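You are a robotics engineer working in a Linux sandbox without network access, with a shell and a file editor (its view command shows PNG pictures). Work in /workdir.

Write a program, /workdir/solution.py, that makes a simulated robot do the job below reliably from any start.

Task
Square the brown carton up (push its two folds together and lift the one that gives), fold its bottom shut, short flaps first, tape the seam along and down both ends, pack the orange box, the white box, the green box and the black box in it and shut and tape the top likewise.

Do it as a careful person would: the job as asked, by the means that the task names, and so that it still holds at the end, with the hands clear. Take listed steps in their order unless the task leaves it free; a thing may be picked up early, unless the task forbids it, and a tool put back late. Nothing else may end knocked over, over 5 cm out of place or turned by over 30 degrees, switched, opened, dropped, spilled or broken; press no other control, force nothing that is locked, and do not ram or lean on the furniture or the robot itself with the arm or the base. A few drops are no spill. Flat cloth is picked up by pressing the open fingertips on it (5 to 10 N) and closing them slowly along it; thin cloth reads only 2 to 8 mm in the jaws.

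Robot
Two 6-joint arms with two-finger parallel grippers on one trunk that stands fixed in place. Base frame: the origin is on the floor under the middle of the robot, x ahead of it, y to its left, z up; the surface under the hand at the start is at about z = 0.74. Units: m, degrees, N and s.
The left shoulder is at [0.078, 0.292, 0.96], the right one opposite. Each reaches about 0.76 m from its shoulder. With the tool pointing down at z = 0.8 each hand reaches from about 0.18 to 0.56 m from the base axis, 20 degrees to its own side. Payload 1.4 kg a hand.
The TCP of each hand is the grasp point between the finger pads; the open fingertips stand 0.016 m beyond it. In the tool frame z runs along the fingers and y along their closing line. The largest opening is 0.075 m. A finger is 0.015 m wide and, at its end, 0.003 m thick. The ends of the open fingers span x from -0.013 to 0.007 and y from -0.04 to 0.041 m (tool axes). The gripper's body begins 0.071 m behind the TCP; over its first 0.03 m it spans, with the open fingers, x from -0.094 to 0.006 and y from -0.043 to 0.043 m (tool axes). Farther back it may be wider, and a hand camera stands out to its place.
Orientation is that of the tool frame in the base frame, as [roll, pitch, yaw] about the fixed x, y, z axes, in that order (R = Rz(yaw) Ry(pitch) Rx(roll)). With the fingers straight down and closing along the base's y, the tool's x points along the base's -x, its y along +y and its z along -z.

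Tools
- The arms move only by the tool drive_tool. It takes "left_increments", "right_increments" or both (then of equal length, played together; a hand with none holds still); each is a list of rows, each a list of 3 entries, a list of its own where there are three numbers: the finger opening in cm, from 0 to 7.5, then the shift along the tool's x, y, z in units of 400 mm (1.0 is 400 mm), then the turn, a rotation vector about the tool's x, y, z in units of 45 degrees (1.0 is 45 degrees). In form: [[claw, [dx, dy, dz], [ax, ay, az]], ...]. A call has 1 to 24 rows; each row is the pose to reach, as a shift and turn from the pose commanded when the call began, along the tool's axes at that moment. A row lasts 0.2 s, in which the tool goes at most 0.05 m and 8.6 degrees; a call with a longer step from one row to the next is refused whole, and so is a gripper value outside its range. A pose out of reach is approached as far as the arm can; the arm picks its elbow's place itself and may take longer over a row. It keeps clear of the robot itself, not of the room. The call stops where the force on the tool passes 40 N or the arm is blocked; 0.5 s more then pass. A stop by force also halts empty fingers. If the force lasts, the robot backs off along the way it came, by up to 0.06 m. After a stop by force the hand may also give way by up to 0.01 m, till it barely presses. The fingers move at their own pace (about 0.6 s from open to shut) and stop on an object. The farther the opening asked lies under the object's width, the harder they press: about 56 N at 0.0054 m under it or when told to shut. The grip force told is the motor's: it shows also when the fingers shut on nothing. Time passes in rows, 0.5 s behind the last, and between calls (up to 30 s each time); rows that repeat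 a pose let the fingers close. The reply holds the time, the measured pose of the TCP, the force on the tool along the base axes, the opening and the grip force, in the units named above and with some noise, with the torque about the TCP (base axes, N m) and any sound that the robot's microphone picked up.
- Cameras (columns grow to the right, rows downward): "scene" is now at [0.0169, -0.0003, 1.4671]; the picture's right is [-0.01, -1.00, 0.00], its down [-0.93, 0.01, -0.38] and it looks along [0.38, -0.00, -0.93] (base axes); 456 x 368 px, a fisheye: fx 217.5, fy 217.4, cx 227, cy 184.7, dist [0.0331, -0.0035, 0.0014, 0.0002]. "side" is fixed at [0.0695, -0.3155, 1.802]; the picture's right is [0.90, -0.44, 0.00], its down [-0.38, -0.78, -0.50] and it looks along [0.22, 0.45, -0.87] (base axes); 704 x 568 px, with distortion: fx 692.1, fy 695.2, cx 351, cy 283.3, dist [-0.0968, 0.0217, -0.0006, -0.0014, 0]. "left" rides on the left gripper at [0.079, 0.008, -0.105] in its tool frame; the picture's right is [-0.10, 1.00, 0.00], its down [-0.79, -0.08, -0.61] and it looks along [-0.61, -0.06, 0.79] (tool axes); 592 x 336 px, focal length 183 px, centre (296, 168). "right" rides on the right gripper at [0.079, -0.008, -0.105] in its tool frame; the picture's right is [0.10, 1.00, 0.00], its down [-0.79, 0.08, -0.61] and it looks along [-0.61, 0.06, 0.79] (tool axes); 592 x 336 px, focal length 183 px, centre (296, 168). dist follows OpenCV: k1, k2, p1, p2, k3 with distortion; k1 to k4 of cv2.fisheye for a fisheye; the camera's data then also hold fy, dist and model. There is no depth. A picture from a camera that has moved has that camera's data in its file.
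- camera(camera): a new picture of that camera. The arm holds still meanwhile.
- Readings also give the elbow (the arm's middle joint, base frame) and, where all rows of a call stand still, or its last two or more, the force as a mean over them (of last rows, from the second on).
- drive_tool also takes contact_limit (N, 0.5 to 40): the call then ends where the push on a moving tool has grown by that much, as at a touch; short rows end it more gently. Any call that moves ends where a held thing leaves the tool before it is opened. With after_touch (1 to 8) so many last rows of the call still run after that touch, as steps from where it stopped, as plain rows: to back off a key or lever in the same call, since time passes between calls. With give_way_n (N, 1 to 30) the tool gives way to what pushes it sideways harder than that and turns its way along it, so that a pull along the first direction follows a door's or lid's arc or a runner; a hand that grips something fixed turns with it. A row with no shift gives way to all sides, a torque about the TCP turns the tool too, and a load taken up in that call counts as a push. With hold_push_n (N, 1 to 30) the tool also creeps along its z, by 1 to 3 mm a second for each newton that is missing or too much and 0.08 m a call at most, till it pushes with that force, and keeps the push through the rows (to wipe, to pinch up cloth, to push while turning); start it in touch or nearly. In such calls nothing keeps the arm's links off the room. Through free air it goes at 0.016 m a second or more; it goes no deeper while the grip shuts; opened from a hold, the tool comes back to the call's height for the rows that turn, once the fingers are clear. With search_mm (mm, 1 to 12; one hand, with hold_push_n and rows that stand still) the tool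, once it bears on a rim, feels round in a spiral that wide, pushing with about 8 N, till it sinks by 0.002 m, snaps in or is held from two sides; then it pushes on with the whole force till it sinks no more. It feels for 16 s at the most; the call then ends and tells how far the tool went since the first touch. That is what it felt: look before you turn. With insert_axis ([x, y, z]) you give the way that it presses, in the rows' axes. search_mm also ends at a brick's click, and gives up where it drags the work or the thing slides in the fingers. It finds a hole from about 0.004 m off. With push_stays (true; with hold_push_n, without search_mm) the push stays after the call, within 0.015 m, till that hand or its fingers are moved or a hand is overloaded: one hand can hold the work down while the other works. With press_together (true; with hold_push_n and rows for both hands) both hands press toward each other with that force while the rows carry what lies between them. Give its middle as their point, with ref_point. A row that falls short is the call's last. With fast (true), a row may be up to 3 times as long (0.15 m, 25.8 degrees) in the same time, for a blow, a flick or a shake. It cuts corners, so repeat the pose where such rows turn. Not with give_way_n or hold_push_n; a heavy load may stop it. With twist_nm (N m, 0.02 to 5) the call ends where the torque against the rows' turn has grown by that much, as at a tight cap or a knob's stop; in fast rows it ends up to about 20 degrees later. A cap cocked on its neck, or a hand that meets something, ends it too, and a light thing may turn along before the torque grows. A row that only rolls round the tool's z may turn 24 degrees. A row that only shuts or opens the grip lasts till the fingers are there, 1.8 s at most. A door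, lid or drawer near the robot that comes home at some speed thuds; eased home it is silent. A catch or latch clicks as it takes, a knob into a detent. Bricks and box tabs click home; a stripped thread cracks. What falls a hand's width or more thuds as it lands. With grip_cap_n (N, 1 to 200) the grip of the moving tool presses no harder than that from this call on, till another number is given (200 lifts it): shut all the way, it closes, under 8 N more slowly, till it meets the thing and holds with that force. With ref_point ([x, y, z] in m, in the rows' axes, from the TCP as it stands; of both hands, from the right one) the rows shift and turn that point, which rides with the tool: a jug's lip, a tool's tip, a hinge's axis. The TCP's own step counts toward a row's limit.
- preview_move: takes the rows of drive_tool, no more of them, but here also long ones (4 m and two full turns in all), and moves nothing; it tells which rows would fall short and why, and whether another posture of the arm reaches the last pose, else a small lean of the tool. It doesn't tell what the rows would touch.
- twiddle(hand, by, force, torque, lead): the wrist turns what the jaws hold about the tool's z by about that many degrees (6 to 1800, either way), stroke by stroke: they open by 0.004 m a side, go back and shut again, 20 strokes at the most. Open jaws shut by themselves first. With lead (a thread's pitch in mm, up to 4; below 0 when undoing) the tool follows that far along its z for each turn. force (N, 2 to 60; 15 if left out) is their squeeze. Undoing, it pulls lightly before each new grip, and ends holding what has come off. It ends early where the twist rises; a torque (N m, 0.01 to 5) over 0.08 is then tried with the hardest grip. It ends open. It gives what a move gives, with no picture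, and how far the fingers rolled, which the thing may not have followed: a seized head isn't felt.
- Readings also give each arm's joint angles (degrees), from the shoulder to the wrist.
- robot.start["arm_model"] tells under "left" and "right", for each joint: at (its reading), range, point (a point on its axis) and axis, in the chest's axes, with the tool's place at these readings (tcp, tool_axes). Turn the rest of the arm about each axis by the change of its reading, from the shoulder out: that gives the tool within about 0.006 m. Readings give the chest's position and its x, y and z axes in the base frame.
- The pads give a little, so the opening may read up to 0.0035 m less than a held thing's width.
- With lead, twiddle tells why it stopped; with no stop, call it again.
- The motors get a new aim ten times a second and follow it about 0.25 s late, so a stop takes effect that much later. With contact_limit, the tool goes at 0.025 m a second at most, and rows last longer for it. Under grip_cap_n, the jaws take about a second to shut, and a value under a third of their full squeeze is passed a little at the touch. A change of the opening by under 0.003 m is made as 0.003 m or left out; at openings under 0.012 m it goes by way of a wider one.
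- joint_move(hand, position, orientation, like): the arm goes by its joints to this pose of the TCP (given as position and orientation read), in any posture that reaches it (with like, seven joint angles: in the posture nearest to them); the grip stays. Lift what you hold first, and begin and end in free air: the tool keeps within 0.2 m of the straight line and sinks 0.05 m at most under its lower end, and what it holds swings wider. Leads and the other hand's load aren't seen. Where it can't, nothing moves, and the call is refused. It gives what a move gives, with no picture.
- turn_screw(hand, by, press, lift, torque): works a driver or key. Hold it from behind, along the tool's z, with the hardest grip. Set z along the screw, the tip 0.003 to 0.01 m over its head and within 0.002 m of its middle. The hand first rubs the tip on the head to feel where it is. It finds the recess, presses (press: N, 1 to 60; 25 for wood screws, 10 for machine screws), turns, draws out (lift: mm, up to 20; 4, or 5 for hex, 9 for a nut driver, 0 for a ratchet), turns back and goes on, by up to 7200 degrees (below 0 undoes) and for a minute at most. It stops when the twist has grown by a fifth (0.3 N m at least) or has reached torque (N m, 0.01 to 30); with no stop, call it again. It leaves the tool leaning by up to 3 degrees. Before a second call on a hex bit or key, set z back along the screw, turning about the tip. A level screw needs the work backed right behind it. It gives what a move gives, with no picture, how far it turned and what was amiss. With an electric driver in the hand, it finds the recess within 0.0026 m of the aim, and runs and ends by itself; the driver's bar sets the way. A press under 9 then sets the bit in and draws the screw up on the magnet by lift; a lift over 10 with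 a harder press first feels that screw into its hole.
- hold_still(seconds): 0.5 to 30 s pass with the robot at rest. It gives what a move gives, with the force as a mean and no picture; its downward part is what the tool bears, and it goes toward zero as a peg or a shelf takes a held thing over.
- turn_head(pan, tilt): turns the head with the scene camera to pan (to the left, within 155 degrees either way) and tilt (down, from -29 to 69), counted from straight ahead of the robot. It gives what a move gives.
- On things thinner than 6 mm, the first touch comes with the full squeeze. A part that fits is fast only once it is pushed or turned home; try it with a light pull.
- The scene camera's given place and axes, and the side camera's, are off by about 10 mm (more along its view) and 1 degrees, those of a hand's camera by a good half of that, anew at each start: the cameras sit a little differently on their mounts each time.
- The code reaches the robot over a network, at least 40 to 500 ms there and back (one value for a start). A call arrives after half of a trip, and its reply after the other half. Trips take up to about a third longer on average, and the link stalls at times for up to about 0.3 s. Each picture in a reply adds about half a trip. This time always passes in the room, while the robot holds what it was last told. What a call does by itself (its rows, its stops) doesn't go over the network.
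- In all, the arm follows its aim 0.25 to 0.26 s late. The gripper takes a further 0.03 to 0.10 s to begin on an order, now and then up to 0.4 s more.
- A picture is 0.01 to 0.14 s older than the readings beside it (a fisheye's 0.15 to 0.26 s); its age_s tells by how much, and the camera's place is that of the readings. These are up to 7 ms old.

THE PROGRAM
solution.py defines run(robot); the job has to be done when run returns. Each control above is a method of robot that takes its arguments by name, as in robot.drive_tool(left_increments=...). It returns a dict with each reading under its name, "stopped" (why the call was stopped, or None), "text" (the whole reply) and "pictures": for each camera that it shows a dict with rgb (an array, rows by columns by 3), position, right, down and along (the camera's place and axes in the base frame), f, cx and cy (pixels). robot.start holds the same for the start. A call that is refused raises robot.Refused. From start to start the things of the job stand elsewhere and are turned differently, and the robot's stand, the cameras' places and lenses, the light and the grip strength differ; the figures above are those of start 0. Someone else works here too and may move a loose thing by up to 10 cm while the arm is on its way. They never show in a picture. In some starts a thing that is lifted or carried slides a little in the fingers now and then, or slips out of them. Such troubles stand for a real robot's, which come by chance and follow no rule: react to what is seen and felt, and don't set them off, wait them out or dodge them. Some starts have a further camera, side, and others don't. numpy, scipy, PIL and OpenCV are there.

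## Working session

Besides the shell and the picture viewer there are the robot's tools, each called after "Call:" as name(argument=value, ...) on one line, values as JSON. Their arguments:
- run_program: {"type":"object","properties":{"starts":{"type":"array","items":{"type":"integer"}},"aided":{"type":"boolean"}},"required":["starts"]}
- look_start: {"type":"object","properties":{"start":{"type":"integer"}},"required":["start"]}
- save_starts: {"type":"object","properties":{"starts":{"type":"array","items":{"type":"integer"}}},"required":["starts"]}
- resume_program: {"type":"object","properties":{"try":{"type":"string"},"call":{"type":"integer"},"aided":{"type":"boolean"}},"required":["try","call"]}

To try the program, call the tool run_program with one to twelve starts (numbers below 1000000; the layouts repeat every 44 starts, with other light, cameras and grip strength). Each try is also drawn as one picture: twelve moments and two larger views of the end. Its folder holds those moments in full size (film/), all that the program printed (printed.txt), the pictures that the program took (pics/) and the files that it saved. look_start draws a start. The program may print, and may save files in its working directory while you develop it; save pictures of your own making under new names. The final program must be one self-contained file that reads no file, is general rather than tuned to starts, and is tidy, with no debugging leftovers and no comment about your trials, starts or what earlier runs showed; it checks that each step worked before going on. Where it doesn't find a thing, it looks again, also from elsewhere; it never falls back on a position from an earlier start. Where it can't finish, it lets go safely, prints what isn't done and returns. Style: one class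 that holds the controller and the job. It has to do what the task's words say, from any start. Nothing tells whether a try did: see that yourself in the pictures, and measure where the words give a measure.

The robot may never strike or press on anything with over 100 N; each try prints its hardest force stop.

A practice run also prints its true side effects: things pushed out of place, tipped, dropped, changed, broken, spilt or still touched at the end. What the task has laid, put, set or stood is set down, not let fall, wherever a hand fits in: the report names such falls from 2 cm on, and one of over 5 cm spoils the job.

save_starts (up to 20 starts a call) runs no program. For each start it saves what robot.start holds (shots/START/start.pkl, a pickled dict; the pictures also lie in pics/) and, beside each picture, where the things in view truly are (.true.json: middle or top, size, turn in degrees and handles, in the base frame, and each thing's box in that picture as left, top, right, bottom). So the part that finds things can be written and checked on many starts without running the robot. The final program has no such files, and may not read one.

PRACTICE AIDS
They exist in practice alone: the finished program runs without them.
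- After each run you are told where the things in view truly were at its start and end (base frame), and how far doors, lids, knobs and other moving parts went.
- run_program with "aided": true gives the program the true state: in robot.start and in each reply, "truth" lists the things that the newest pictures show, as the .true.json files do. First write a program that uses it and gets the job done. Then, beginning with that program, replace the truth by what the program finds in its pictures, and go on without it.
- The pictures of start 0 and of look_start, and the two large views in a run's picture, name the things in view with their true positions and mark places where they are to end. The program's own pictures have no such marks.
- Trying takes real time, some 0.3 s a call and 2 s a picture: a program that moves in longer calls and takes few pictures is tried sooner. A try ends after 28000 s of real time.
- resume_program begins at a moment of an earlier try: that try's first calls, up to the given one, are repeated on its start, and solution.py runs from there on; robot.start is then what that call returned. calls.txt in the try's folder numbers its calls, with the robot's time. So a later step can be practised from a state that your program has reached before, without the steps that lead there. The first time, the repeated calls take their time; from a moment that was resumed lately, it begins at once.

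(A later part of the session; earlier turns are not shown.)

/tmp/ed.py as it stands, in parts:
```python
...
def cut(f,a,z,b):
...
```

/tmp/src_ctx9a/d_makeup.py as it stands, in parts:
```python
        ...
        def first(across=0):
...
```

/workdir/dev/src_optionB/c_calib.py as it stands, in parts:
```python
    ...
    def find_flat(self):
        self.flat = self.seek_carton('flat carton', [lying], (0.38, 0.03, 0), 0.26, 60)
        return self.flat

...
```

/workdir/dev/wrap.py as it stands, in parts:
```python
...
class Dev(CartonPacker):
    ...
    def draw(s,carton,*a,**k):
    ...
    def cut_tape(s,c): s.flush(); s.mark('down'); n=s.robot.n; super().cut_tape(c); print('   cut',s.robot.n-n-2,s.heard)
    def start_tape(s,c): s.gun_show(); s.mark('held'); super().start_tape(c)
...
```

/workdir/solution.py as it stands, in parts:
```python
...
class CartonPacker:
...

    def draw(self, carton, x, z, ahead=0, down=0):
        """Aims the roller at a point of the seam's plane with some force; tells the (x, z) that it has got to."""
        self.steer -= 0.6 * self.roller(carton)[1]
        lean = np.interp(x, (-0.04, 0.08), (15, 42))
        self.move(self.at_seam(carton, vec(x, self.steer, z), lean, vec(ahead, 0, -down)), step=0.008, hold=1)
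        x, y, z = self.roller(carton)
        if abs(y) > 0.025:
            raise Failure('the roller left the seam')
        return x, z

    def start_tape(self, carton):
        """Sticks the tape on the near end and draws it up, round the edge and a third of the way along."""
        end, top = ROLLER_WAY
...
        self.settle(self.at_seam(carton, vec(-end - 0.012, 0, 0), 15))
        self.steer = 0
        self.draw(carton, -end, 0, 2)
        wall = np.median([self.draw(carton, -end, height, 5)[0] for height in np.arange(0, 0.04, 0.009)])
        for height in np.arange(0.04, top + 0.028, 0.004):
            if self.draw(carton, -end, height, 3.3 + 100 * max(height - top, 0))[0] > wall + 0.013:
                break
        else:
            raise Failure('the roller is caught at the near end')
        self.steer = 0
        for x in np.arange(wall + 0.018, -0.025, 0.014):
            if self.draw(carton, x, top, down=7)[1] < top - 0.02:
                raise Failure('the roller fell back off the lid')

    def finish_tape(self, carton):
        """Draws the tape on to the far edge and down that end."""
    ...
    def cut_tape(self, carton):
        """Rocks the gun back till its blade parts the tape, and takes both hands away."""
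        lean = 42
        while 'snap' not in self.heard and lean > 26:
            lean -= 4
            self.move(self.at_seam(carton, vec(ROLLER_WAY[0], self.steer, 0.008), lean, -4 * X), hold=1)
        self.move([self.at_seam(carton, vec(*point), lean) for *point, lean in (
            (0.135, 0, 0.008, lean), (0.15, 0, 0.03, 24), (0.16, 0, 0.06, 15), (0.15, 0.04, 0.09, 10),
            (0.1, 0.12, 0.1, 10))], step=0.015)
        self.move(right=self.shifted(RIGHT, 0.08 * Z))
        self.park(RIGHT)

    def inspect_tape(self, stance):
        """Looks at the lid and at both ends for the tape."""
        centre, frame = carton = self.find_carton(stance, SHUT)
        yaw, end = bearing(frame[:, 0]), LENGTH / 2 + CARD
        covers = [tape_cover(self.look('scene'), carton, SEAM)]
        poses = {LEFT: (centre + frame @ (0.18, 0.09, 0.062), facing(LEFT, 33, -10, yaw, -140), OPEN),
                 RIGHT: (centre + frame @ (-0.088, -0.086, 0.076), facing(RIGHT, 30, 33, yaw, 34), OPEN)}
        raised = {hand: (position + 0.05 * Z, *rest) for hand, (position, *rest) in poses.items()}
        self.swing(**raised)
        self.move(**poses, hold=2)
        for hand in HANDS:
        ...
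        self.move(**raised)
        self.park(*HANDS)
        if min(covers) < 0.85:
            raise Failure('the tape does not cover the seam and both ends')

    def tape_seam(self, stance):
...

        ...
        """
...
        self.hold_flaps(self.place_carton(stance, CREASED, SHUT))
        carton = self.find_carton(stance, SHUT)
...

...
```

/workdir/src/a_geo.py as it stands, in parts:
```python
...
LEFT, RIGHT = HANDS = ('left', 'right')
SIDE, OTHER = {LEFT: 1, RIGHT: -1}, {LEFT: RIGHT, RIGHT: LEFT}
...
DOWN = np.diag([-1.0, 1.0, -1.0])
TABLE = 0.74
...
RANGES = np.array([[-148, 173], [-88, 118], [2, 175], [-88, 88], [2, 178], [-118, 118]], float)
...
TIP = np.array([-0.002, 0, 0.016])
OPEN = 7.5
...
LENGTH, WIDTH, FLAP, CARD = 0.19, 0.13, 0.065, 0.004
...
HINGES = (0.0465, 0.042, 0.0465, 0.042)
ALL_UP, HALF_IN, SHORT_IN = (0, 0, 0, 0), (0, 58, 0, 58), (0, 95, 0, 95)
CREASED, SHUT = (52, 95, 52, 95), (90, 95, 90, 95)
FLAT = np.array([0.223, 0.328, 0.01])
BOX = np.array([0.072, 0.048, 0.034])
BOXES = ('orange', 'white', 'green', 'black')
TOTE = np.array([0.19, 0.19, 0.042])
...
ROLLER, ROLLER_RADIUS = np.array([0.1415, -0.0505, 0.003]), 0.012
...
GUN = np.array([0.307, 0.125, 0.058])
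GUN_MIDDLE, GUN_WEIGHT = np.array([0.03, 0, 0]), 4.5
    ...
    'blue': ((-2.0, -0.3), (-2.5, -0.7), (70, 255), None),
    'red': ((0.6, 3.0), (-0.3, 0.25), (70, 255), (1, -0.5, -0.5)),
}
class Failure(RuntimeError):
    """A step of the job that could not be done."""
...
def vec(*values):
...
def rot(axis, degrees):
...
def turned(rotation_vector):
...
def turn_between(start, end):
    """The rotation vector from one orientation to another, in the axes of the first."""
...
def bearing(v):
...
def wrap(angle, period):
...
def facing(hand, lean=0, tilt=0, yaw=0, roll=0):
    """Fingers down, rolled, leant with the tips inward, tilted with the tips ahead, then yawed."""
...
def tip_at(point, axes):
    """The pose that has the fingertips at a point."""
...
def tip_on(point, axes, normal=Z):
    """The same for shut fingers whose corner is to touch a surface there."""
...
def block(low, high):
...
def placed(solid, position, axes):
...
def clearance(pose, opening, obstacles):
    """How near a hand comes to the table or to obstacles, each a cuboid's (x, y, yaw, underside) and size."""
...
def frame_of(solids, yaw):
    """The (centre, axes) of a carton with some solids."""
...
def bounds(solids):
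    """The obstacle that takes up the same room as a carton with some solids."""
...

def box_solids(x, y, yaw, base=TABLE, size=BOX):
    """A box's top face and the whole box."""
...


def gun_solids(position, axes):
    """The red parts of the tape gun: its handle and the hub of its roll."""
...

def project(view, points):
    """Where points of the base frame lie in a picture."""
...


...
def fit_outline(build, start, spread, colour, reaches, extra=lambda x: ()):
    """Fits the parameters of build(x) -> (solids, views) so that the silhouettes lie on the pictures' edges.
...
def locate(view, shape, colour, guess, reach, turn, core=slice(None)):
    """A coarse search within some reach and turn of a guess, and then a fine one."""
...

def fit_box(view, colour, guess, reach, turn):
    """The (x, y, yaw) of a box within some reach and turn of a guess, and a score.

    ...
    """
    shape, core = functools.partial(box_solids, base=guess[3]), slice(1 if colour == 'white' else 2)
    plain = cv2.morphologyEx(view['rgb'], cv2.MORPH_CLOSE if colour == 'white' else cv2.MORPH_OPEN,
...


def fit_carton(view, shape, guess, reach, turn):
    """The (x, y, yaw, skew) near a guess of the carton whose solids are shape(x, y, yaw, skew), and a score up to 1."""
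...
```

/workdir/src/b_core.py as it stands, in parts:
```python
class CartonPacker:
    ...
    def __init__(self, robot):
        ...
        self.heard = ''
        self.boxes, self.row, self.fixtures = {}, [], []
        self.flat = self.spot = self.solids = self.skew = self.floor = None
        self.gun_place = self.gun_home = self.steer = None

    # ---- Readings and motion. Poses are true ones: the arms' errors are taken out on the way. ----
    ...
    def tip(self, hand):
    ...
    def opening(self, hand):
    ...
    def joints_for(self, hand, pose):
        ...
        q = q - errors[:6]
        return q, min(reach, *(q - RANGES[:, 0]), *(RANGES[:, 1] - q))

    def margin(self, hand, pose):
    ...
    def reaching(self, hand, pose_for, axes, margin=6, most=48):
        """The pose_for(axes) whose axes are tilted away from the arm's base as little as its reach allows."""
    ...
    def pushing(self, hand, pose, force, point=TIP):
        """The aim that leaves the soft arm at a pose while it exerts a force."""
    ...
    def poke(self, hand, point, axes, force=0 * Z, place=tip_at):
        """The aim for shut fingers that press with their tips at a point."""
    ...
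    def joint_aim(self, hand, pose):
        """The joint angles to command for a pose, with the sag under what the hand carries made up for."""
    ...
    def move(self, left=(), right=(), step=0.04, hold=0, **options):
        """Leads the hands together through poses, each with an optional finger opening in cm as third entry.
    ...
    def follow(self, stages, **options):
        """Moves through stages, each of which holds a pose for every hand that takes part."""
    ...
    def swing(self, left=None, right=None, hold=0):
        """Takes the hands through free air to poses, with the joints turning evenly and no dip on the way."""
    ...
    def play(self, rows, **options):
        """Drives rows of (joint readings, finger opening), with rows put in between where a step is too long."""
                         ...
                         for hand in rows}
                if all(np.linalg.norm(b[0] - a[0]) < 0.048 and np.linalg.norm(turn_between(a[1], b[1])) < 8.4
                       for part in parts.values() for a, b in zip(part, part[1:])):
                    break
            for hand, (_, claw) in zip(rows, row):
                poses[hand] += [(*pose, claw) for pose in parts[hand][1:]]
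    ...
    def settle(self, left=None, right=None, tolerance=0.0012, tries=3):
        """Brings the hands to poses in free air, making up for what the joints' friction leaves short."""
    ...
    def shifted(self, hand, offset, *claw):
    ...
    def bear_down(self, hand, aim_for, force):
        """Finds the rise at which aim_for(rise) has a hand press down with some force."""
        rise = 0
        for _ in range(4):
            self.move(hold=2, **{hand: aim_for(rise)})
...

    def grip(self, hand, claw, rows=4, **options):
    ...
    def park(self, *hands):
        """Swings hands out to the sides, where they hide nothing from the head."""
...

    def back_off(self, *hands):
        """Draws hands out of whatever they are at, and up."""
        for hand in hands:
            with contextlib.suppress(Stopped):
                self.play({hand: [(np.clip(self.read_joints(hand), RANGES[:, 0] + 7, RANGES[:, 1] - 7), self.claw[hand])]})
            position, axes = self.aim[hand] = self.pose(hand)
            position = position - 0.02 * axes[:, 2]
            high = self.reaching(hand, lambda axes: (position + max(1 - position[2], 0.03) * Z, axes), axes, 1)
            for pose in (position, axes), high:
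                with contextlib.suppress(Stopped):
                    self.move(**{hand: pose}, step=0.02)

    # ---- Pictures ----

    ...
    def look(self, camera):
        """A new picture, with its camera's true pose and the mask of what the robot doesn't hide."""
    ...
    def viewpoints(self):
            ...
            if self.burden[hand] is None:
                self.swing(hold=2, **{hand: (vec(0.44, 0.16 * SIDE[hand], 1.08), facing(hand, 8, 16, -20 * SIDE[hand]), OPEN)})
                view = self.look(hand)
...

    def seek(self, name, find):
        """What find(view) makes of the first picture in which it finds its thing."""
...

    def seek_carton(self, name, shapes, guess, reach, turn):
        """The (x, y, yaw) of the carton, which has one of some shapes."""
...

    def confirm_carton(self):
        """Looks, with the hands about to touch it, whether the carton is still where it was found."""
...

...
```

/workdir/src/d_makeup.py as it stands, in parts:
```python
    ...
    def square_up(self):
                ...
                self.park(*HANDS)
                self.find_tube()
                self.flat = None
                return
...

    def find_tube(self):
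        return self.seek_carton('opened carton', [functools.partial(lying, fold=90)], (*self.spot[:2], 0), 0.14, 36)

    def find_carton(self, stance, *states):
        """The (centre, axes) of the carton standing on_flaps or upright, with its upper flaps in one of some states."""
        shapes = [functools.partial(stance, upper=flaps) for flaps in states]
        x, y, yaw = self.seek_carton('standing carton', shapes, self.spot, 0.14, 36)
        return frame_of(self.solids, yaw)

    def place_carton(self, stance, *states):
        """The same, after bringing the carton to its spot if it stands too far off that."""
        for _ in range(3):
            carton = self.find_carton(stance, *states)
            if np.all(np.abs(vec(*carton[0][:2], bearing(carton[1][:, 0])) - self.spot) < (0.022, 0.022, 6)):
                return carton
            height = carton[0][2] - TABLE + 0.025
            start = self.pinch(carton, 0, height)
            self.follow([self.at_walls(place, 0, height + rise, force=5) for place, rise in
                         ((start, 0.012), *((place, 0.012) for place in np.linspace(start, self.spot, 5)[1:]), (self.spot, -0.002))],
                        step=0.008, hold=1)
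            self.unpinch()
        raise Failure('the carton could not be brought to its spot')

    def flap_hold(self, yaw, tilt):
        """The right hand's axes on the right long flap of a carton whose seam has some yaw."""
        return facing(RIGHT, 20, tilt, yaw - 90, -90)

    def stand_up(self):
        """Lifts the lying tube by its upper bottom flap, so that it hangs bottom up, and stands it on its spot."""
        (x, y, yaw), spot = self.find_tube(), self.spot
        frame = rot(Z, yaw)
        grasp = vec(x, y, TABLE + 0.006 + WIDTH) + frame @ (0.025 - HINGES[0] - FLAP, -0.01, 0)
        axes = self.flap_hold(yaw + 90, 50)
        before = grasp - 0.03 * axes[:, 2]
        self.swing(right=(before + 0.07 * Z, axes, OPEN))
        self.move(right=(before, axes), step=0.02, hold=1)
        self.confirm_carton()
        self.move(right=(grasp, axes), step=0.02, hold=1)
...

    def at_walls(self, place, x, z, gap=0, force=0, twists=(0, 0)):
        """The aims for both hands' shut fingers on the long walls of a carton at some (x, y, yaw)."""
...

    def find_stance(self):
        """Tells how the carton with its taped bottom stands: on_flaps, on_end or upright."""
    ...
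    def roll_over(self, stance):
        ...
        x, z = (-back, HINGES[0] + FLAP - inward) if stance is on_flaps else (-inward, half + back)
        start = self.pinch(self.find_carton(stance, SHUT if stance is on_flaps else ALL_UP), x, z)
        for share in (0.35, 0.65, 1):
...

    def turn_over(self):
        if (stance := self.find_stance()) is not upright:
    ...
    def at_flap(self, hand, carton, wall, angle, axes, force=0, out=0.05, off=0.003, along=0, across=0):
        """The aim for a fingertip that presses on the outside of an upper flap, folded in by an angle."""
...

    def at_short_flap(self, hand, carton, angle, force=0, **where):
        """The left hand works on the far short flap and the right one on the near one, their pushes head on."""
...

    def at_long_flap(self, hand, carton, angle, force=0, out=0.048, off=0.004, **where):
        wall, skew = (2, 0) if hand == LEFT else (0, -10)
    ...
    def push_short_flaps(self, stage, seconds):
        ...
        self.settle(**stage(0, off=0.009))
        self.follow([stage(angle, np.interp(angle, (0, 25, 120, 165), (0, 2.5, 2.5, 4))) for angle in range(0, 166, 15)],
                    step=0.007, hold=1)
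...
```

```bash
cd /workdir; cp -r src /tmp/src_ctx12a
python3 - <<'P'
exec(open('/workdir/dev/ed.py').read())
# ---------- geometry
sub('a_geo.py',"'red': ((0.6, 3.0), (-0.3, 0.25),","'red': ((0.4, 3.0), (-0.3, 0.2),")
sub('a_geo.py',"BOX = np.array([0.072, 0.048, 0.034])\n","BOX, BOX_ON_SIDE = np.array([0.072, 0.048, 0.034]), np.array([0.072, 0.034, 0.048])\n")
sub('a_geo.py',"""def project(view, points):""",'''def gun_overturned(x, y, yaw):
    """The red parts that show when the gun lies on its roll, with the handle where gun_lying has it."""
    hub = np.array([vec(0.055, -0.042, 0.02) + rot(Z, angle) @ (0.0365 * X) for angle in range(204, 340, 22)])
    return [placed(solid, vec(x, y, TABLE + GUN[2] / 2), rot(Z, yaw))
            for solid in (block((-0.132, -0.027, -0.022), (-0.036, -0.007, 0.004)), hub)]


def project(view, points):''')
sub('a_geo.py','''def fit_box(view, colour, guess, reach, turn):''','''def fit_box(view, colour, guess, reach, turn, size=BOX):''')
sub('a_geo.py',"functools.partial(box_solids, base=guess[3]), slice","functools.partial(box_solids, base=guess[3], size=size), slice")
sub('a_geo.py','''def box_solids(''','''def rims(x, y, yaw, size):
    """The obstacles that the four walls of an open case make."""
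    return [((*(vec(x, y, 0) + rot(Z, yaw + turn) @ X * (size[0] - 0.006) / 2)[:2], yaw + turn, TABLE), vec(0.006, *size[1:]))
            for turn in (0, 90, 180, 270)]


def box_solids(''')
# ---------- core
sub('b_core.py',"""        self.boxes, self.row, self.fixtures = {}, [], []
        self.flat = self.spot = self.solids = self.skew = self.floor = None
        self.gun_place = self.gun_home = self.steer = None
""","""        self.boxes, self.dropped, self.row, self.fixtures = {}, set(), [], []
        self.flat = self.spot = self.shape = self.solids = self.skew = self.floor = self.far_end = None
        self.gun_shape = self.gun_place = self.gun_home = self.gun_hold = self.steer = self.taped = None
""")
sub('b_core.py',"return q, min(reach, *(q","return q, min(reach / 2 - 1, *(q")
sub('b_core.py',"""                if all(np.linalg.norm(b[0] - a[0]) < 0.048 and np.linalg.norm(turn_between(a[1], b[1])) < 8.4
                       for part in parts.values() for a, b in zip(part, part[1:])):
""","""                if all(np.linalg.norm(b[0] - a[0]) < 0.048 and np.linalg.norm(turn_between(a[1], b[1])) < 8.4
                       and np.abs(goals[hand] - here[hand]).max() < 11 * count
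                       for hand, part in parts.items() for a, b in zip(part, part[1:])):
""")
cut('b_core.py','    def back_off(self','    # ---- Pictures','''    def back_off(self, *hands):
        """Draws hands out of whatever they are at, up and a little apart, in short moves that may each be stopped."""
        for rise in (0, 0.03, 0.04, 0.05, 0.13):
            for hand in hands:
                position, axes = self.pose(hand)
                position = position + np.clip(1 - position[2], 0, rise) * Z + 0.15 * rise * SIDE[hand] * Y
                position -= 0.02 * axes[:, 2] * (rise == 0)
                pose = self.reaching(hand, lambda axes: tip_at(position + self.pose(hand)[1] @ TIP, axes), axes, 3, 16)
                self.aim[hand] = pose
                with contextlib.suppress(Stopped):
                    self.play({hand: [(np.clip(self.joint_aim(hand, pose), *(RANGES.T + [[3], [-3]])), self.claw[hand])]})

''')
sub('b_core.py',"(vec(0.44, 0.16 * SIDE[hand], 1.08), facing(hand, 8, 16, -20 * SIDE[hand]), OPEN)","(vec(0.32, 0.2 * SIDE[hand], 1.01), facing(hand, 0, 16, -25 * SIDE[hand]), OPEN)")
cut('b_core.py','    def seek_carton(self','    def confirm_carton','''    def seek_carton(self, name, shapes, *searches):
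        """The (x, y, yaw) of the carton, which has one of some shapes; a search is a (guess, reach, turn)."""
        def find(view):
            for where in searches:
                fits = [(*fit_carton(view, shape, *where), shape) for shape in shapes]
                place, score, shape = max(fits, key=lambda fit: fit[1])
                if score > 0.55:
                    return place, shape
            return None
        place, self.shape = self.seek(name, find)
        self.solids, self.skew = self.shape(*place), place[3]
        return place[:3]

''')
sub('c_calib.py',"[lying], (0.38, 0.03, 0), 0.26, 60)","[lying], ((0.38, 0.03, 0), 0.26, 60))")
# ---------- make-up
sub('d_makeup.py',"""                self.find_tube()
                self.flat = None""","""                self.find_tube()
                self.flat = None""")
cut('d_makeup.py','    def find_tube(self','    def flap_hold','''    def find_tube(self):
        """The (x, y, yaw) of the opened carton, which either lies on its side or stands on its flaps."""
        return self.seek_carton('opened carton', [functools.partial(lying, fold=90), on_flaps],
                                ((*self.spot[:2], 0), 0.14, 36), ((*self.spot[:2], 0), 0.24, 90))

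    def find_carton(self, stance, *states):
        """The (centre, axes) of the carton standing on_flaps or upright, with its upper flaps in one of some states."""
        shapes = [functools.partial(stance, upper=flaps) for flaps in states]
        x, y, yaw = self.seek_carton('standing carton', shapes, (self.spot, 0.14, 36), (self.spot, 0.24, 90))
        return frame_of(self.solids, yaw)

    def place_carton(self, stance, *states):
        """The same, after bringing the carton to its spot if it stands too far off that."""
        for _ in range(4):
            centre, frame = self.find_carton(stance, *states)
            place = vec(*centre[:2], bearing(frame[:, 0]))
            if np.all(np.abs(place - self.spot) < (0.022, 0.022, 6)):
                return centre, frame
            crosswise = vec(0, 0, 90 * round((place[2] - 8) / 90))
            self.slide_carton(place - crosswise, self.spot - crosswise, LENGTH if crosswise.any() else WIDTH,
                              centre[2] - TABLE + 0.025)
        raise Failure('the carton could not be brought to its spot')

    def slide_carton(self, start, goal, width, height):
        """Takes the carton by two opposite walls from one (x, y, yaw) toward another, just clear of the mat."""
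        start, goal = vec(*start, width), vec(*goal[:2], np.clip(goal[2], -45, 61), width)
        self.pinch(start, 0, height)
        self.follow([self.at_walls(place, 0, height + 0.012, force=5) for place in np.linspace(start, goal, 5)]
                    + [self.at_walls(goal, 0, height - 0.002, force=5)], step=0.008, hold=1)
        self.unpinch(goal)

''')
sub('d_makeup.py',"""        (x, y, yaw), spot = self.find_tube(), self.spot
        frame = rot(Z, yaw)
""","""        (x, y, yaw), spot = self.find_tube(), self.spot
        if self.shape is on_flaps:
            return
        if not 0.33 < x < 0.47 or yaw > 15:
            self.slide_carton((x, y, yaw), (0.39, spot[1], 0), LENGTH, 0.07)
            x, y, yaw = self.find_tube()
        frame = rot(Z, yaw)
""")
cut('d_makeup.py','    def at_walls(self','    def find_stance','''    def at_walls(self, walls, x, z, gap=0, force=0, twists=(0, 0)):
        """The aims for both hands' shut fingers on two opposite walls, given by their (x, y, yaw, distance)."""
        frame = rot(Z, walls[2])
        return {hand: self.poke(hand, vec(*walls[:2], TABLE) + frame @ (x, side * (walls[3] / 2 + 0.008 + gap), z),
                                rot(frame[:, 1], twist) @ facing(hand, 42, 15, np.clip(walls[2], -20, 30) + 20 * side),
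                                frame @ (0, -side * force, 0.06 * force))
                for (hand, side), twist in zip(SIDE.items(), twists)}

    def pinch(self, walls, x, z):
        """Takes the carton between the fingertips, some way along its walls and over the table."""
        self.swing(**self.at_walls(walls, x, 0.2, 0.04))
        self.move(**self.at_walls(walls, x, z, 0.025), hold=1)
        self.confirm_carton()
        self.settle(**self.at_walls(walls, x, z, 0.008))
        self.follow([self.at_walls(walls, x, z, force=force) for force in (1, 5)], step=0.004, hold=1)

    def unpinch(self, walls):
        x, _, z = ((self.tip(LEFT) + self.tip(RIGHT)) / 2 - (*walls[:2], TABLE)) @ rot(Z, walls[2])
        self.follow([self.at_walls(walls, x, z + rise, gap, force) for rise, gap, force in
                     ((-0.001, 0, 1), (0, 0.012, 0), (0.02, 0.04, 0))], step=0.008)
        self.follow([self.at_walls(walls, x, 0.22, 0.05)])
        self.park(*HANDS)

''')
cut('d_makeup.py','        start = self.pinch(self.find_carton(stance, SHUT if','    def turn_over','''        centre, frame = self.find_carton(stance, SHUT if stance is on_flaps else ALL_UP)
        start, walls = vec(*centre[:2], bearing(frame[:, 0]), WIDTH), vec(*self.spot, WIDTH)
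        self.pinch(start, x, z)
        for share in (0.35, 0.65, 1):
            self.follow([self.at_walls(start, x + 0.02 * share, z + (radius + 0.035 - z) * share, force=5)], step=0.01, hold=1)
        # Twisting the fingertips against each other frees the carton from their friction.
        self.follow([self.at_walls(walls, -half - 0.005, radius + 0.035, force=5, twists=twists)
                     for twists in ((0, 0), (-12, 24), (24, -12), (24, 24))], step=0.015, hold=8)

        def rolled(angles):
            return [self.at_walls(walls, radius * np.sin(np.radians(angle)) - half, radius * np.cos(np.radians(angle)),
                                  force=5, twists=[np.interp(angle, (20, 45), (24, 0))] * 2) for angle in angles]
        self.follow([self.at_walls(walls, -half - 0.005, radius + 0.01, force=5, twists=(24, 24)),
                     *rolled(range(15, 44, 7))], step=0.008)
        with contextlib.suppress(Stopped):
            self.follow(rolled(range(48, 69, 5)), step=0.003, contact_limit=10)
        self.unpinch(walls)

''')
cut('d_makeup.py','    def at_short_flap','    def at_long_flap','''    def at_short_flap(self, hand, carton, angle, force=0, out=None, **where):
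        """The left hand works on the far short flap and the right one on the near one, their pushes head on."""
        wall, leans, roll = (1, (25, 15, -2), 0) if hand == LEFT else (3, (28, 18, 1), -10)
        axes = facing(hand, np.interp(angle, (100, 135, 165), leans), 12.5, bearing(-carton[1][:, 1]), roll)
        out = out or np.interp(angle, (100, 135), (0.05, 0.04))
        return self.at_flap(hand, carton, wall, angle, axes, force, out, along=0.02, **where)

''')
sub('d_makeup.py',"(0, 2.5, 2.5, 4))","(0, 2.5, 2.5, 4.5))")
sub('g_job.py',"for _ in range(4):","for _ in range(6):")
P
cat > src/e_tape.py <<'E'
    # ---- The tape gun. A hold is the pose of the left hand in the gun's frame. ----

    TAPING_HOLD = (vec(-0.062, -0.017, 0), rot(X, 180))
    SHIFTING_HOLDS = [(vec(-0.085, -0.017, 0.002), rot(Z, turn) @ rot(Y, -tilt) @ DOWN)
                      for turn, tilt in ((0, 0), (180, 0), (0, 15), (180, 15), (0, 30), (0, 42))]

    def find_gun(self):
        def find(view):
            for guess, reach, turn in ((self.gun_place, 0.14, 30), ((0.44, 0.2, 0), 0.36, 180)):
                for shape in (gun_lying, gun_overturned):
                    if guess is not None and (found := locate(view, shape, 'red', guess, reach, turn))[1] > 0.55:
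                        return found[0], shape
            return None
        self.gun_place, self.gun_shape = self.seek('tape gun', find)

    def at_lying_gun(self, place, hold, rise=0):
        frame = rot(Z, place[2])
        return vec(*place[:2], TABLE + GUN[2] / 2 + rise) + frame @ hold[0], frame @ hold[1]

    def holds_gun(self):
        return self.claw[LEFT] == 0 and abs(self.opening(LEFT) - 0.022) < 0.005

    def grasp_gun(self, hold):
        """Grips the lying gun, after a last look at it from close by."""
        middle, axes = self.at_lying_gun(self.gun_place, (vec(-0.04, -0.01, 0), hold[1]))
        self.swing((*self.reaching(LEFT, lambda axes: (middle - 0.16 * axes[:, 2], axes), axes, 2), 6), hold=2)
        view = self.look(LEFT)
        self.gun_place, [(points, matched)] = fit_outline(lambda x: (self.gun_shape(*x), [view]), self.gun_place,
                                                          (0.01, 0.01, 4), 'red', (14, 6, 3))
        if matched < 0.5 * max(points, 30):
            raise Failure('the tape gun is not where it was')
        position, axes = self.at_lying_gun(self.gun_place, hold)
        self.move((position - 0.05 * axes[:, 2], axes))
        self.settle((position, axes))
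        self.grip(LEFT, 0, grip_cap_n=200)
        if not self.holds_gun():
            raise Failure('the tape gun was missed')
        self.gun_hold, self.burden[LEFT] = hold, (GUN_WEIGHT * Z, (GUN_MIDDLE - hold[0]) @ hold[1])

    def check_hold(self):
        """Looks how far the gun has slid and turned in the fingers."""
        view, (position, axes), (grasp, grasp_axes) = self.look(LEFT), self.pose(LEFT), self.gun_hold

        def hold(slip):
            return grasp + (slip[0], 0, slip[1]), rot(Y, slip[2]) @ grasp_axes

        def build(slip):
            gun = axes @ hold(slip)[1].T
            return gun_solids(position - gun @ hold(slip)[0], gun), [view]
        slip, [(points, matched)] = fit_outline(build, np.zeros(3), (0.006, 0.003, 4), 'red', (24, 12, 6, 3))
        if matched > 0.5 * points:
            self.gun_hold = hold(slip)

    def release_gun(self, position, axes):
        """Sets the gun down from just over the mat and takes the hand away."""
        self.settle((position + 0.015 * Z, axes), tolerance=0.002, tries=2)
        self.move((position - 0.003 * Z, axes), step=0.004, hold=1)
        self.burden[LEFT] = None
        self.move((position, axes), hold=2)
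        self.grip(LEFT, 6, grip_cap_n=200)
        self.move([(position - 0.05 * axes[:, 2], axes), (position - 0.05 * axes[:, 2] + 0.06 * Z, axes)])
        self.park(LEFT)

    def plan_shift(self, goal):
        """The best (cost, hold, poses) for taking the lying gun to a goal, or as far toward it as the arm can."""
        plans = []
        for (rank, hold), laps in itertools.product(enumerate(self.SHIFTING_HOLDS), (0, -360, 360)):
            (start, axes), (end, _) = (self.at_lying_gun(place, hold) for place in (self.gun_place, goal))
            turn = wrap(goal[2] - self.gun_place[2], 360) + laps
            way = [(start + (end - start) * share, rot(Z, turn * share) @ axes) for share in np.linspace(0, 1, 13)]
            poses = list(itertools.takewhile(lambda pose: self.margin(LEFT, pose) > 3, way))
            if len(poses) > 1 and abs(turn) < 270 and clearance(way[0], 0.06, [bounds(self.solids)]) > 0.003:
                plans.append((abs(turn) / 100 + rank / 10 + (len(way) - len(poses)) / 3, hold, poses))
        if not plans:
            raise Failure('the tape gun is out of reach')
        return min(plans, key=lambda plan: plan[0])

    def right_gun(self):
        """Lifts the overturned gun by its end in a loose grip till it hangs, and lays it down the other way round."""
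        def at(x, z, tilt):
            return vec(x, y, TABLE + z), facing(LEFT, 0, tilt)
        self.grasp_gun((vec(-0.112, -0.017, -0.006), rot(Y, -36) @ DOWN))
        (x, y, _), length = self.aim[LEFT][0], 0.286
        self.burden[LEFT] = GUN_WEIGHT / 2 * Z, 0 * Z
        self.grip(LEFT, 0, grip_cap_n=10)
        self.move([at(0.44 + (x - 0.44) * np.cos(angle), 0.025 + length * np.sin(angle), 36 + 10 * angle)
                   for angle in np.radians(range(10, 91, 10))], step=0.015, hold=4)
        self.grip(LEFT, 0, grip_cap_n=200)
        way = [at(0.35 + length * np.sin(angle), 0.008 + 0.021 * np.sin(angle) + length * np.cos(angle), 32 - 8 * angle)
               for angle in np.radians(range(20, 91, 10))]
        self.move([(way[0][0] + 0.025 * Z, way[0][1]), way[0]], step=0.01)
        self.grip(LEFT, 0, grip_cap_n=10)
        self.move(way[:-1], step=0.015)
        self.release_gun(*way[-1])
        self.gun_place = vec(0.5, y, 180)

    def shift_gun(self, goal):
        """Takes the gun, just clear of the mat, to some (x, y, yaw); if it lies by the carton, to the left first."""
        for _ in range(8):
            self.find_gun()
            x, y, yaw = self.gun_place
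            aim = goal if self.gun_shape is gun_lying else vec(0.46, self.gun_home[1], 0)
            if np.hypot(x - aim[0], y - aim[1]) > 0.02 or abs(wrap(yaw - aim[2], 360)) > 8:
                _, hold, poses = self.plan_shift(vec(x, aim[1], yaw) if y < self.spot[1] + 0.17 else aim)
                self.grasp_gun(hold)
                self.move([(position + 0.015 * Z, axes) for position, axes in poses], step=0.012)
                self.release_gun(*poses[-1])
                self.gun_place = vec(*placed(-hold[0] @ hold[1], *poses[-1])[:2], bearing((poses[-1][1] @ hold[1].T)[:, 0]))
            elif self.gun_shape is gun_overturned:
                self.right_gun()
            else:
                return
        raise Failure('the tape gun could not be brought to its place')

    def carry_gun(self, by_way_of, goal):
        """Turns the gun evenly to a pose of the hand, while its roller goes there by way of some point."""
        (start, axes), roller = self.aim[LEFT], self.roller_in_hand()
        points = np.array([placed(roller, start, axes), by_way_of, placed(roller, *goal)])
        poses = []
        for share in np.linspace(0, 1, 11)[1:]:
            turning = axes @ turned(turn_between(axes, goal[1]) * share)
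            poses.append(([np.interp(share, (0, 0.6, 1), values) for values in points.T] - turning @ roller, turning))
        self.move(poses, step=0.03, hold=1)

    def put_gun_down(self):
        """Lays the gun back where it was taken from, passing to the left of the carton."""
        pose = self.at_lying_gun(self.gun_place, self.gun_hold)
        height = max(placed(self.roller_in_hand(), *self.aim[LEFT])[2] - 0.05, TABLE + 0.07)
        self.carry_gun(vec(0.38, self.spot[1] + 0.19, height), (pose[0] + 0.03 * Z, pose[1]))
        self.release_gun(*pose)

    # ---- Taping ----

    def roller_in_hand(self):
        return (ROLLER - self.gun_hold[0]) @ self.gun_hold[1]

    def roller(self, carton):
        """Where the roller is in the carton's frame."""
        return (placed(self.roller_in_hand(), *self.pose(LEFT)) - carton[0]) @ carton[1]

    def at_seam(self, carton, point, lean, force=0 * Z):
        """The left hand's aim for the roller at a point of the carton's frame, with the gun leaning ahead."""
        (centre, frame), (grasp, axes) = carton, self.gun_hold
        gun = frame @ rot(Y, lean) @ np.c_[-Z, -X, Y]
        pose = centre + frame @ point + gun @ (grasp - ROLLER), gun @ axes
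        return self.pushing(LEFT, pose, frame @ force, self.roller_in_hand())

    def on_lid(self, carton, x, y, height, force=0, lean=41):
        """The aim for the right hand's shut fingers, their sloping backs lying across the seam and pressing down."""
        centre, frame = carton
        point = centre + frame @ (x, y, HINGES[0] + CARD / 2 + height)
        return (*self.reaching(RIGHT, lambda axes: self.pushing(RIGHT, tip_on(point, axes), -force * Z),
                               facing(RIGHT, lean, 6, bearing(frame[:, 0]), 90), 3), 0)

    def hold_flaps(self, carton):
        """Presses both long flaps down on the far half of the seam."""
        self.swing(right=self.on_lid(carton, 0.055, 0.024, 0.085))
        self.settle(right=self.on_lid(carton, 0.055, 0.024, 0.05), tries=2)
        self.confirm_carton()
        self.move(right=[self.on_lid(carton, 0.055, y, height, force) for y, height, force in
                         ((0.024, 0.036, 2), (0.022, 0.02, 7), (0.019, 0.008, 10))], step=0.008)
        self.bear_down(RIGHT, lambda rise: self.on_lid(carton, 0.055, 0.018, rise, 12), 13)

    def brace(self, carton):
        """Takes the right hand off the seam and presses on the carton beside it."""
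        self.move(right=[self.on_lid(carton, 0.055, 0.018, 0), self.on_lid(carton, 0.055, 0.01, 0.03),
                         self.on_lid(carton, 0.03, -0.052, 0.03, lean=38)], step=0.015)
        self.settle(right=self.on_lid(carton, 0.01, -0.052, 0.012, lean=38), tries=2)
        self.move(right=self.on_lid(carton, 0.01, -0.052, 0, lean=38), step=0.006)
        self.bear_down(RIGHT, lambda rise: self.on_lid(carton, 0.01, -0.052, rise, 12, 38), 12)

E
python3 - <<'P'
old=open('/tmp/src_ctx12a/e_tape.py').read()
rest=old[old.index('    def draw(self'):]
def sub(a,b):
    global rest
    assert rest.count(a)==1,a; rest=rest.replace(a,b)
sub("""        self.move([self.at_seam(carton, point, 15) for point in (vec(-0.135, 0.05, 0.07), vec(-0.13, 0, -0.01))])
""","""        self.move([self.at_seam(carton, vec(-0.13, 0, height), 15) for height in (0.07, -0.005)], step=0.025)
""")
sub("""            (0.135, 0, 0.008, lean), (0.15, 0, 0.03, 24), (0.16, 0, 0.06, 15), (0.15, 0.04, 0.09, 10),
            (0.1, 0.12, 0.1, 10))], step=0.015)
        self.move(right=self.shifted(RIGHT, 0.08 * Z))
        self.park(RIGHT)
""","""            (0.135, 0, 0.008, lean), (0.15, 0, 0.03, 24), (0.16, 0, 0.06, 15), (0.15, 0.05, 0.075, 10),
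            (0.11, 0.125, 0.06, 10))], step=0.015)
        self.move(right=self.on_lid(carton, 0.01, -0.07, 0.07))
        self.park(RIGHT)
""")
sub("""        if min(covers) < 0.85:
""","""        if min(covers) < 0.85:
            self.taped = None
""")
rest=rest[:rest.index("        self.shift_gun(vec(0.41")]+'''        if self.taped is not stance:
            self.shift_gun(vec(0.41, max(self.gun_home[1] - 0.065, self.spot[1] + 0.29), -105))
            self.hold_flaps(self.place_carton(stance, CREASED, SHUT))
            carton = self.find_carton(stance, SHUT)
            self.grasp_gun(self.TAPING_HOLD)
            self.move([self.shifted(LEFT, height * Z) for height in (0.01, 0.03)], step=0.02)
            self.carry_gun(placed(vec(-0.03, 0.135, 0.085), *carton), self.at_seam(carton, vec(-0.125, 0.02, 0.085), 15))
            self.check_hold()
            self.start_tape(carton)
            self.brace(carton)
            self.finish_tape(carton)
            self.taped = stance
            self.cut_tape(carton)
            self.put_gun_down()
        self.inspect_tape(stance)

'''
open('/workdir/src/e_tape.py','a').write(rest)
P
```

```text
(no output)
```

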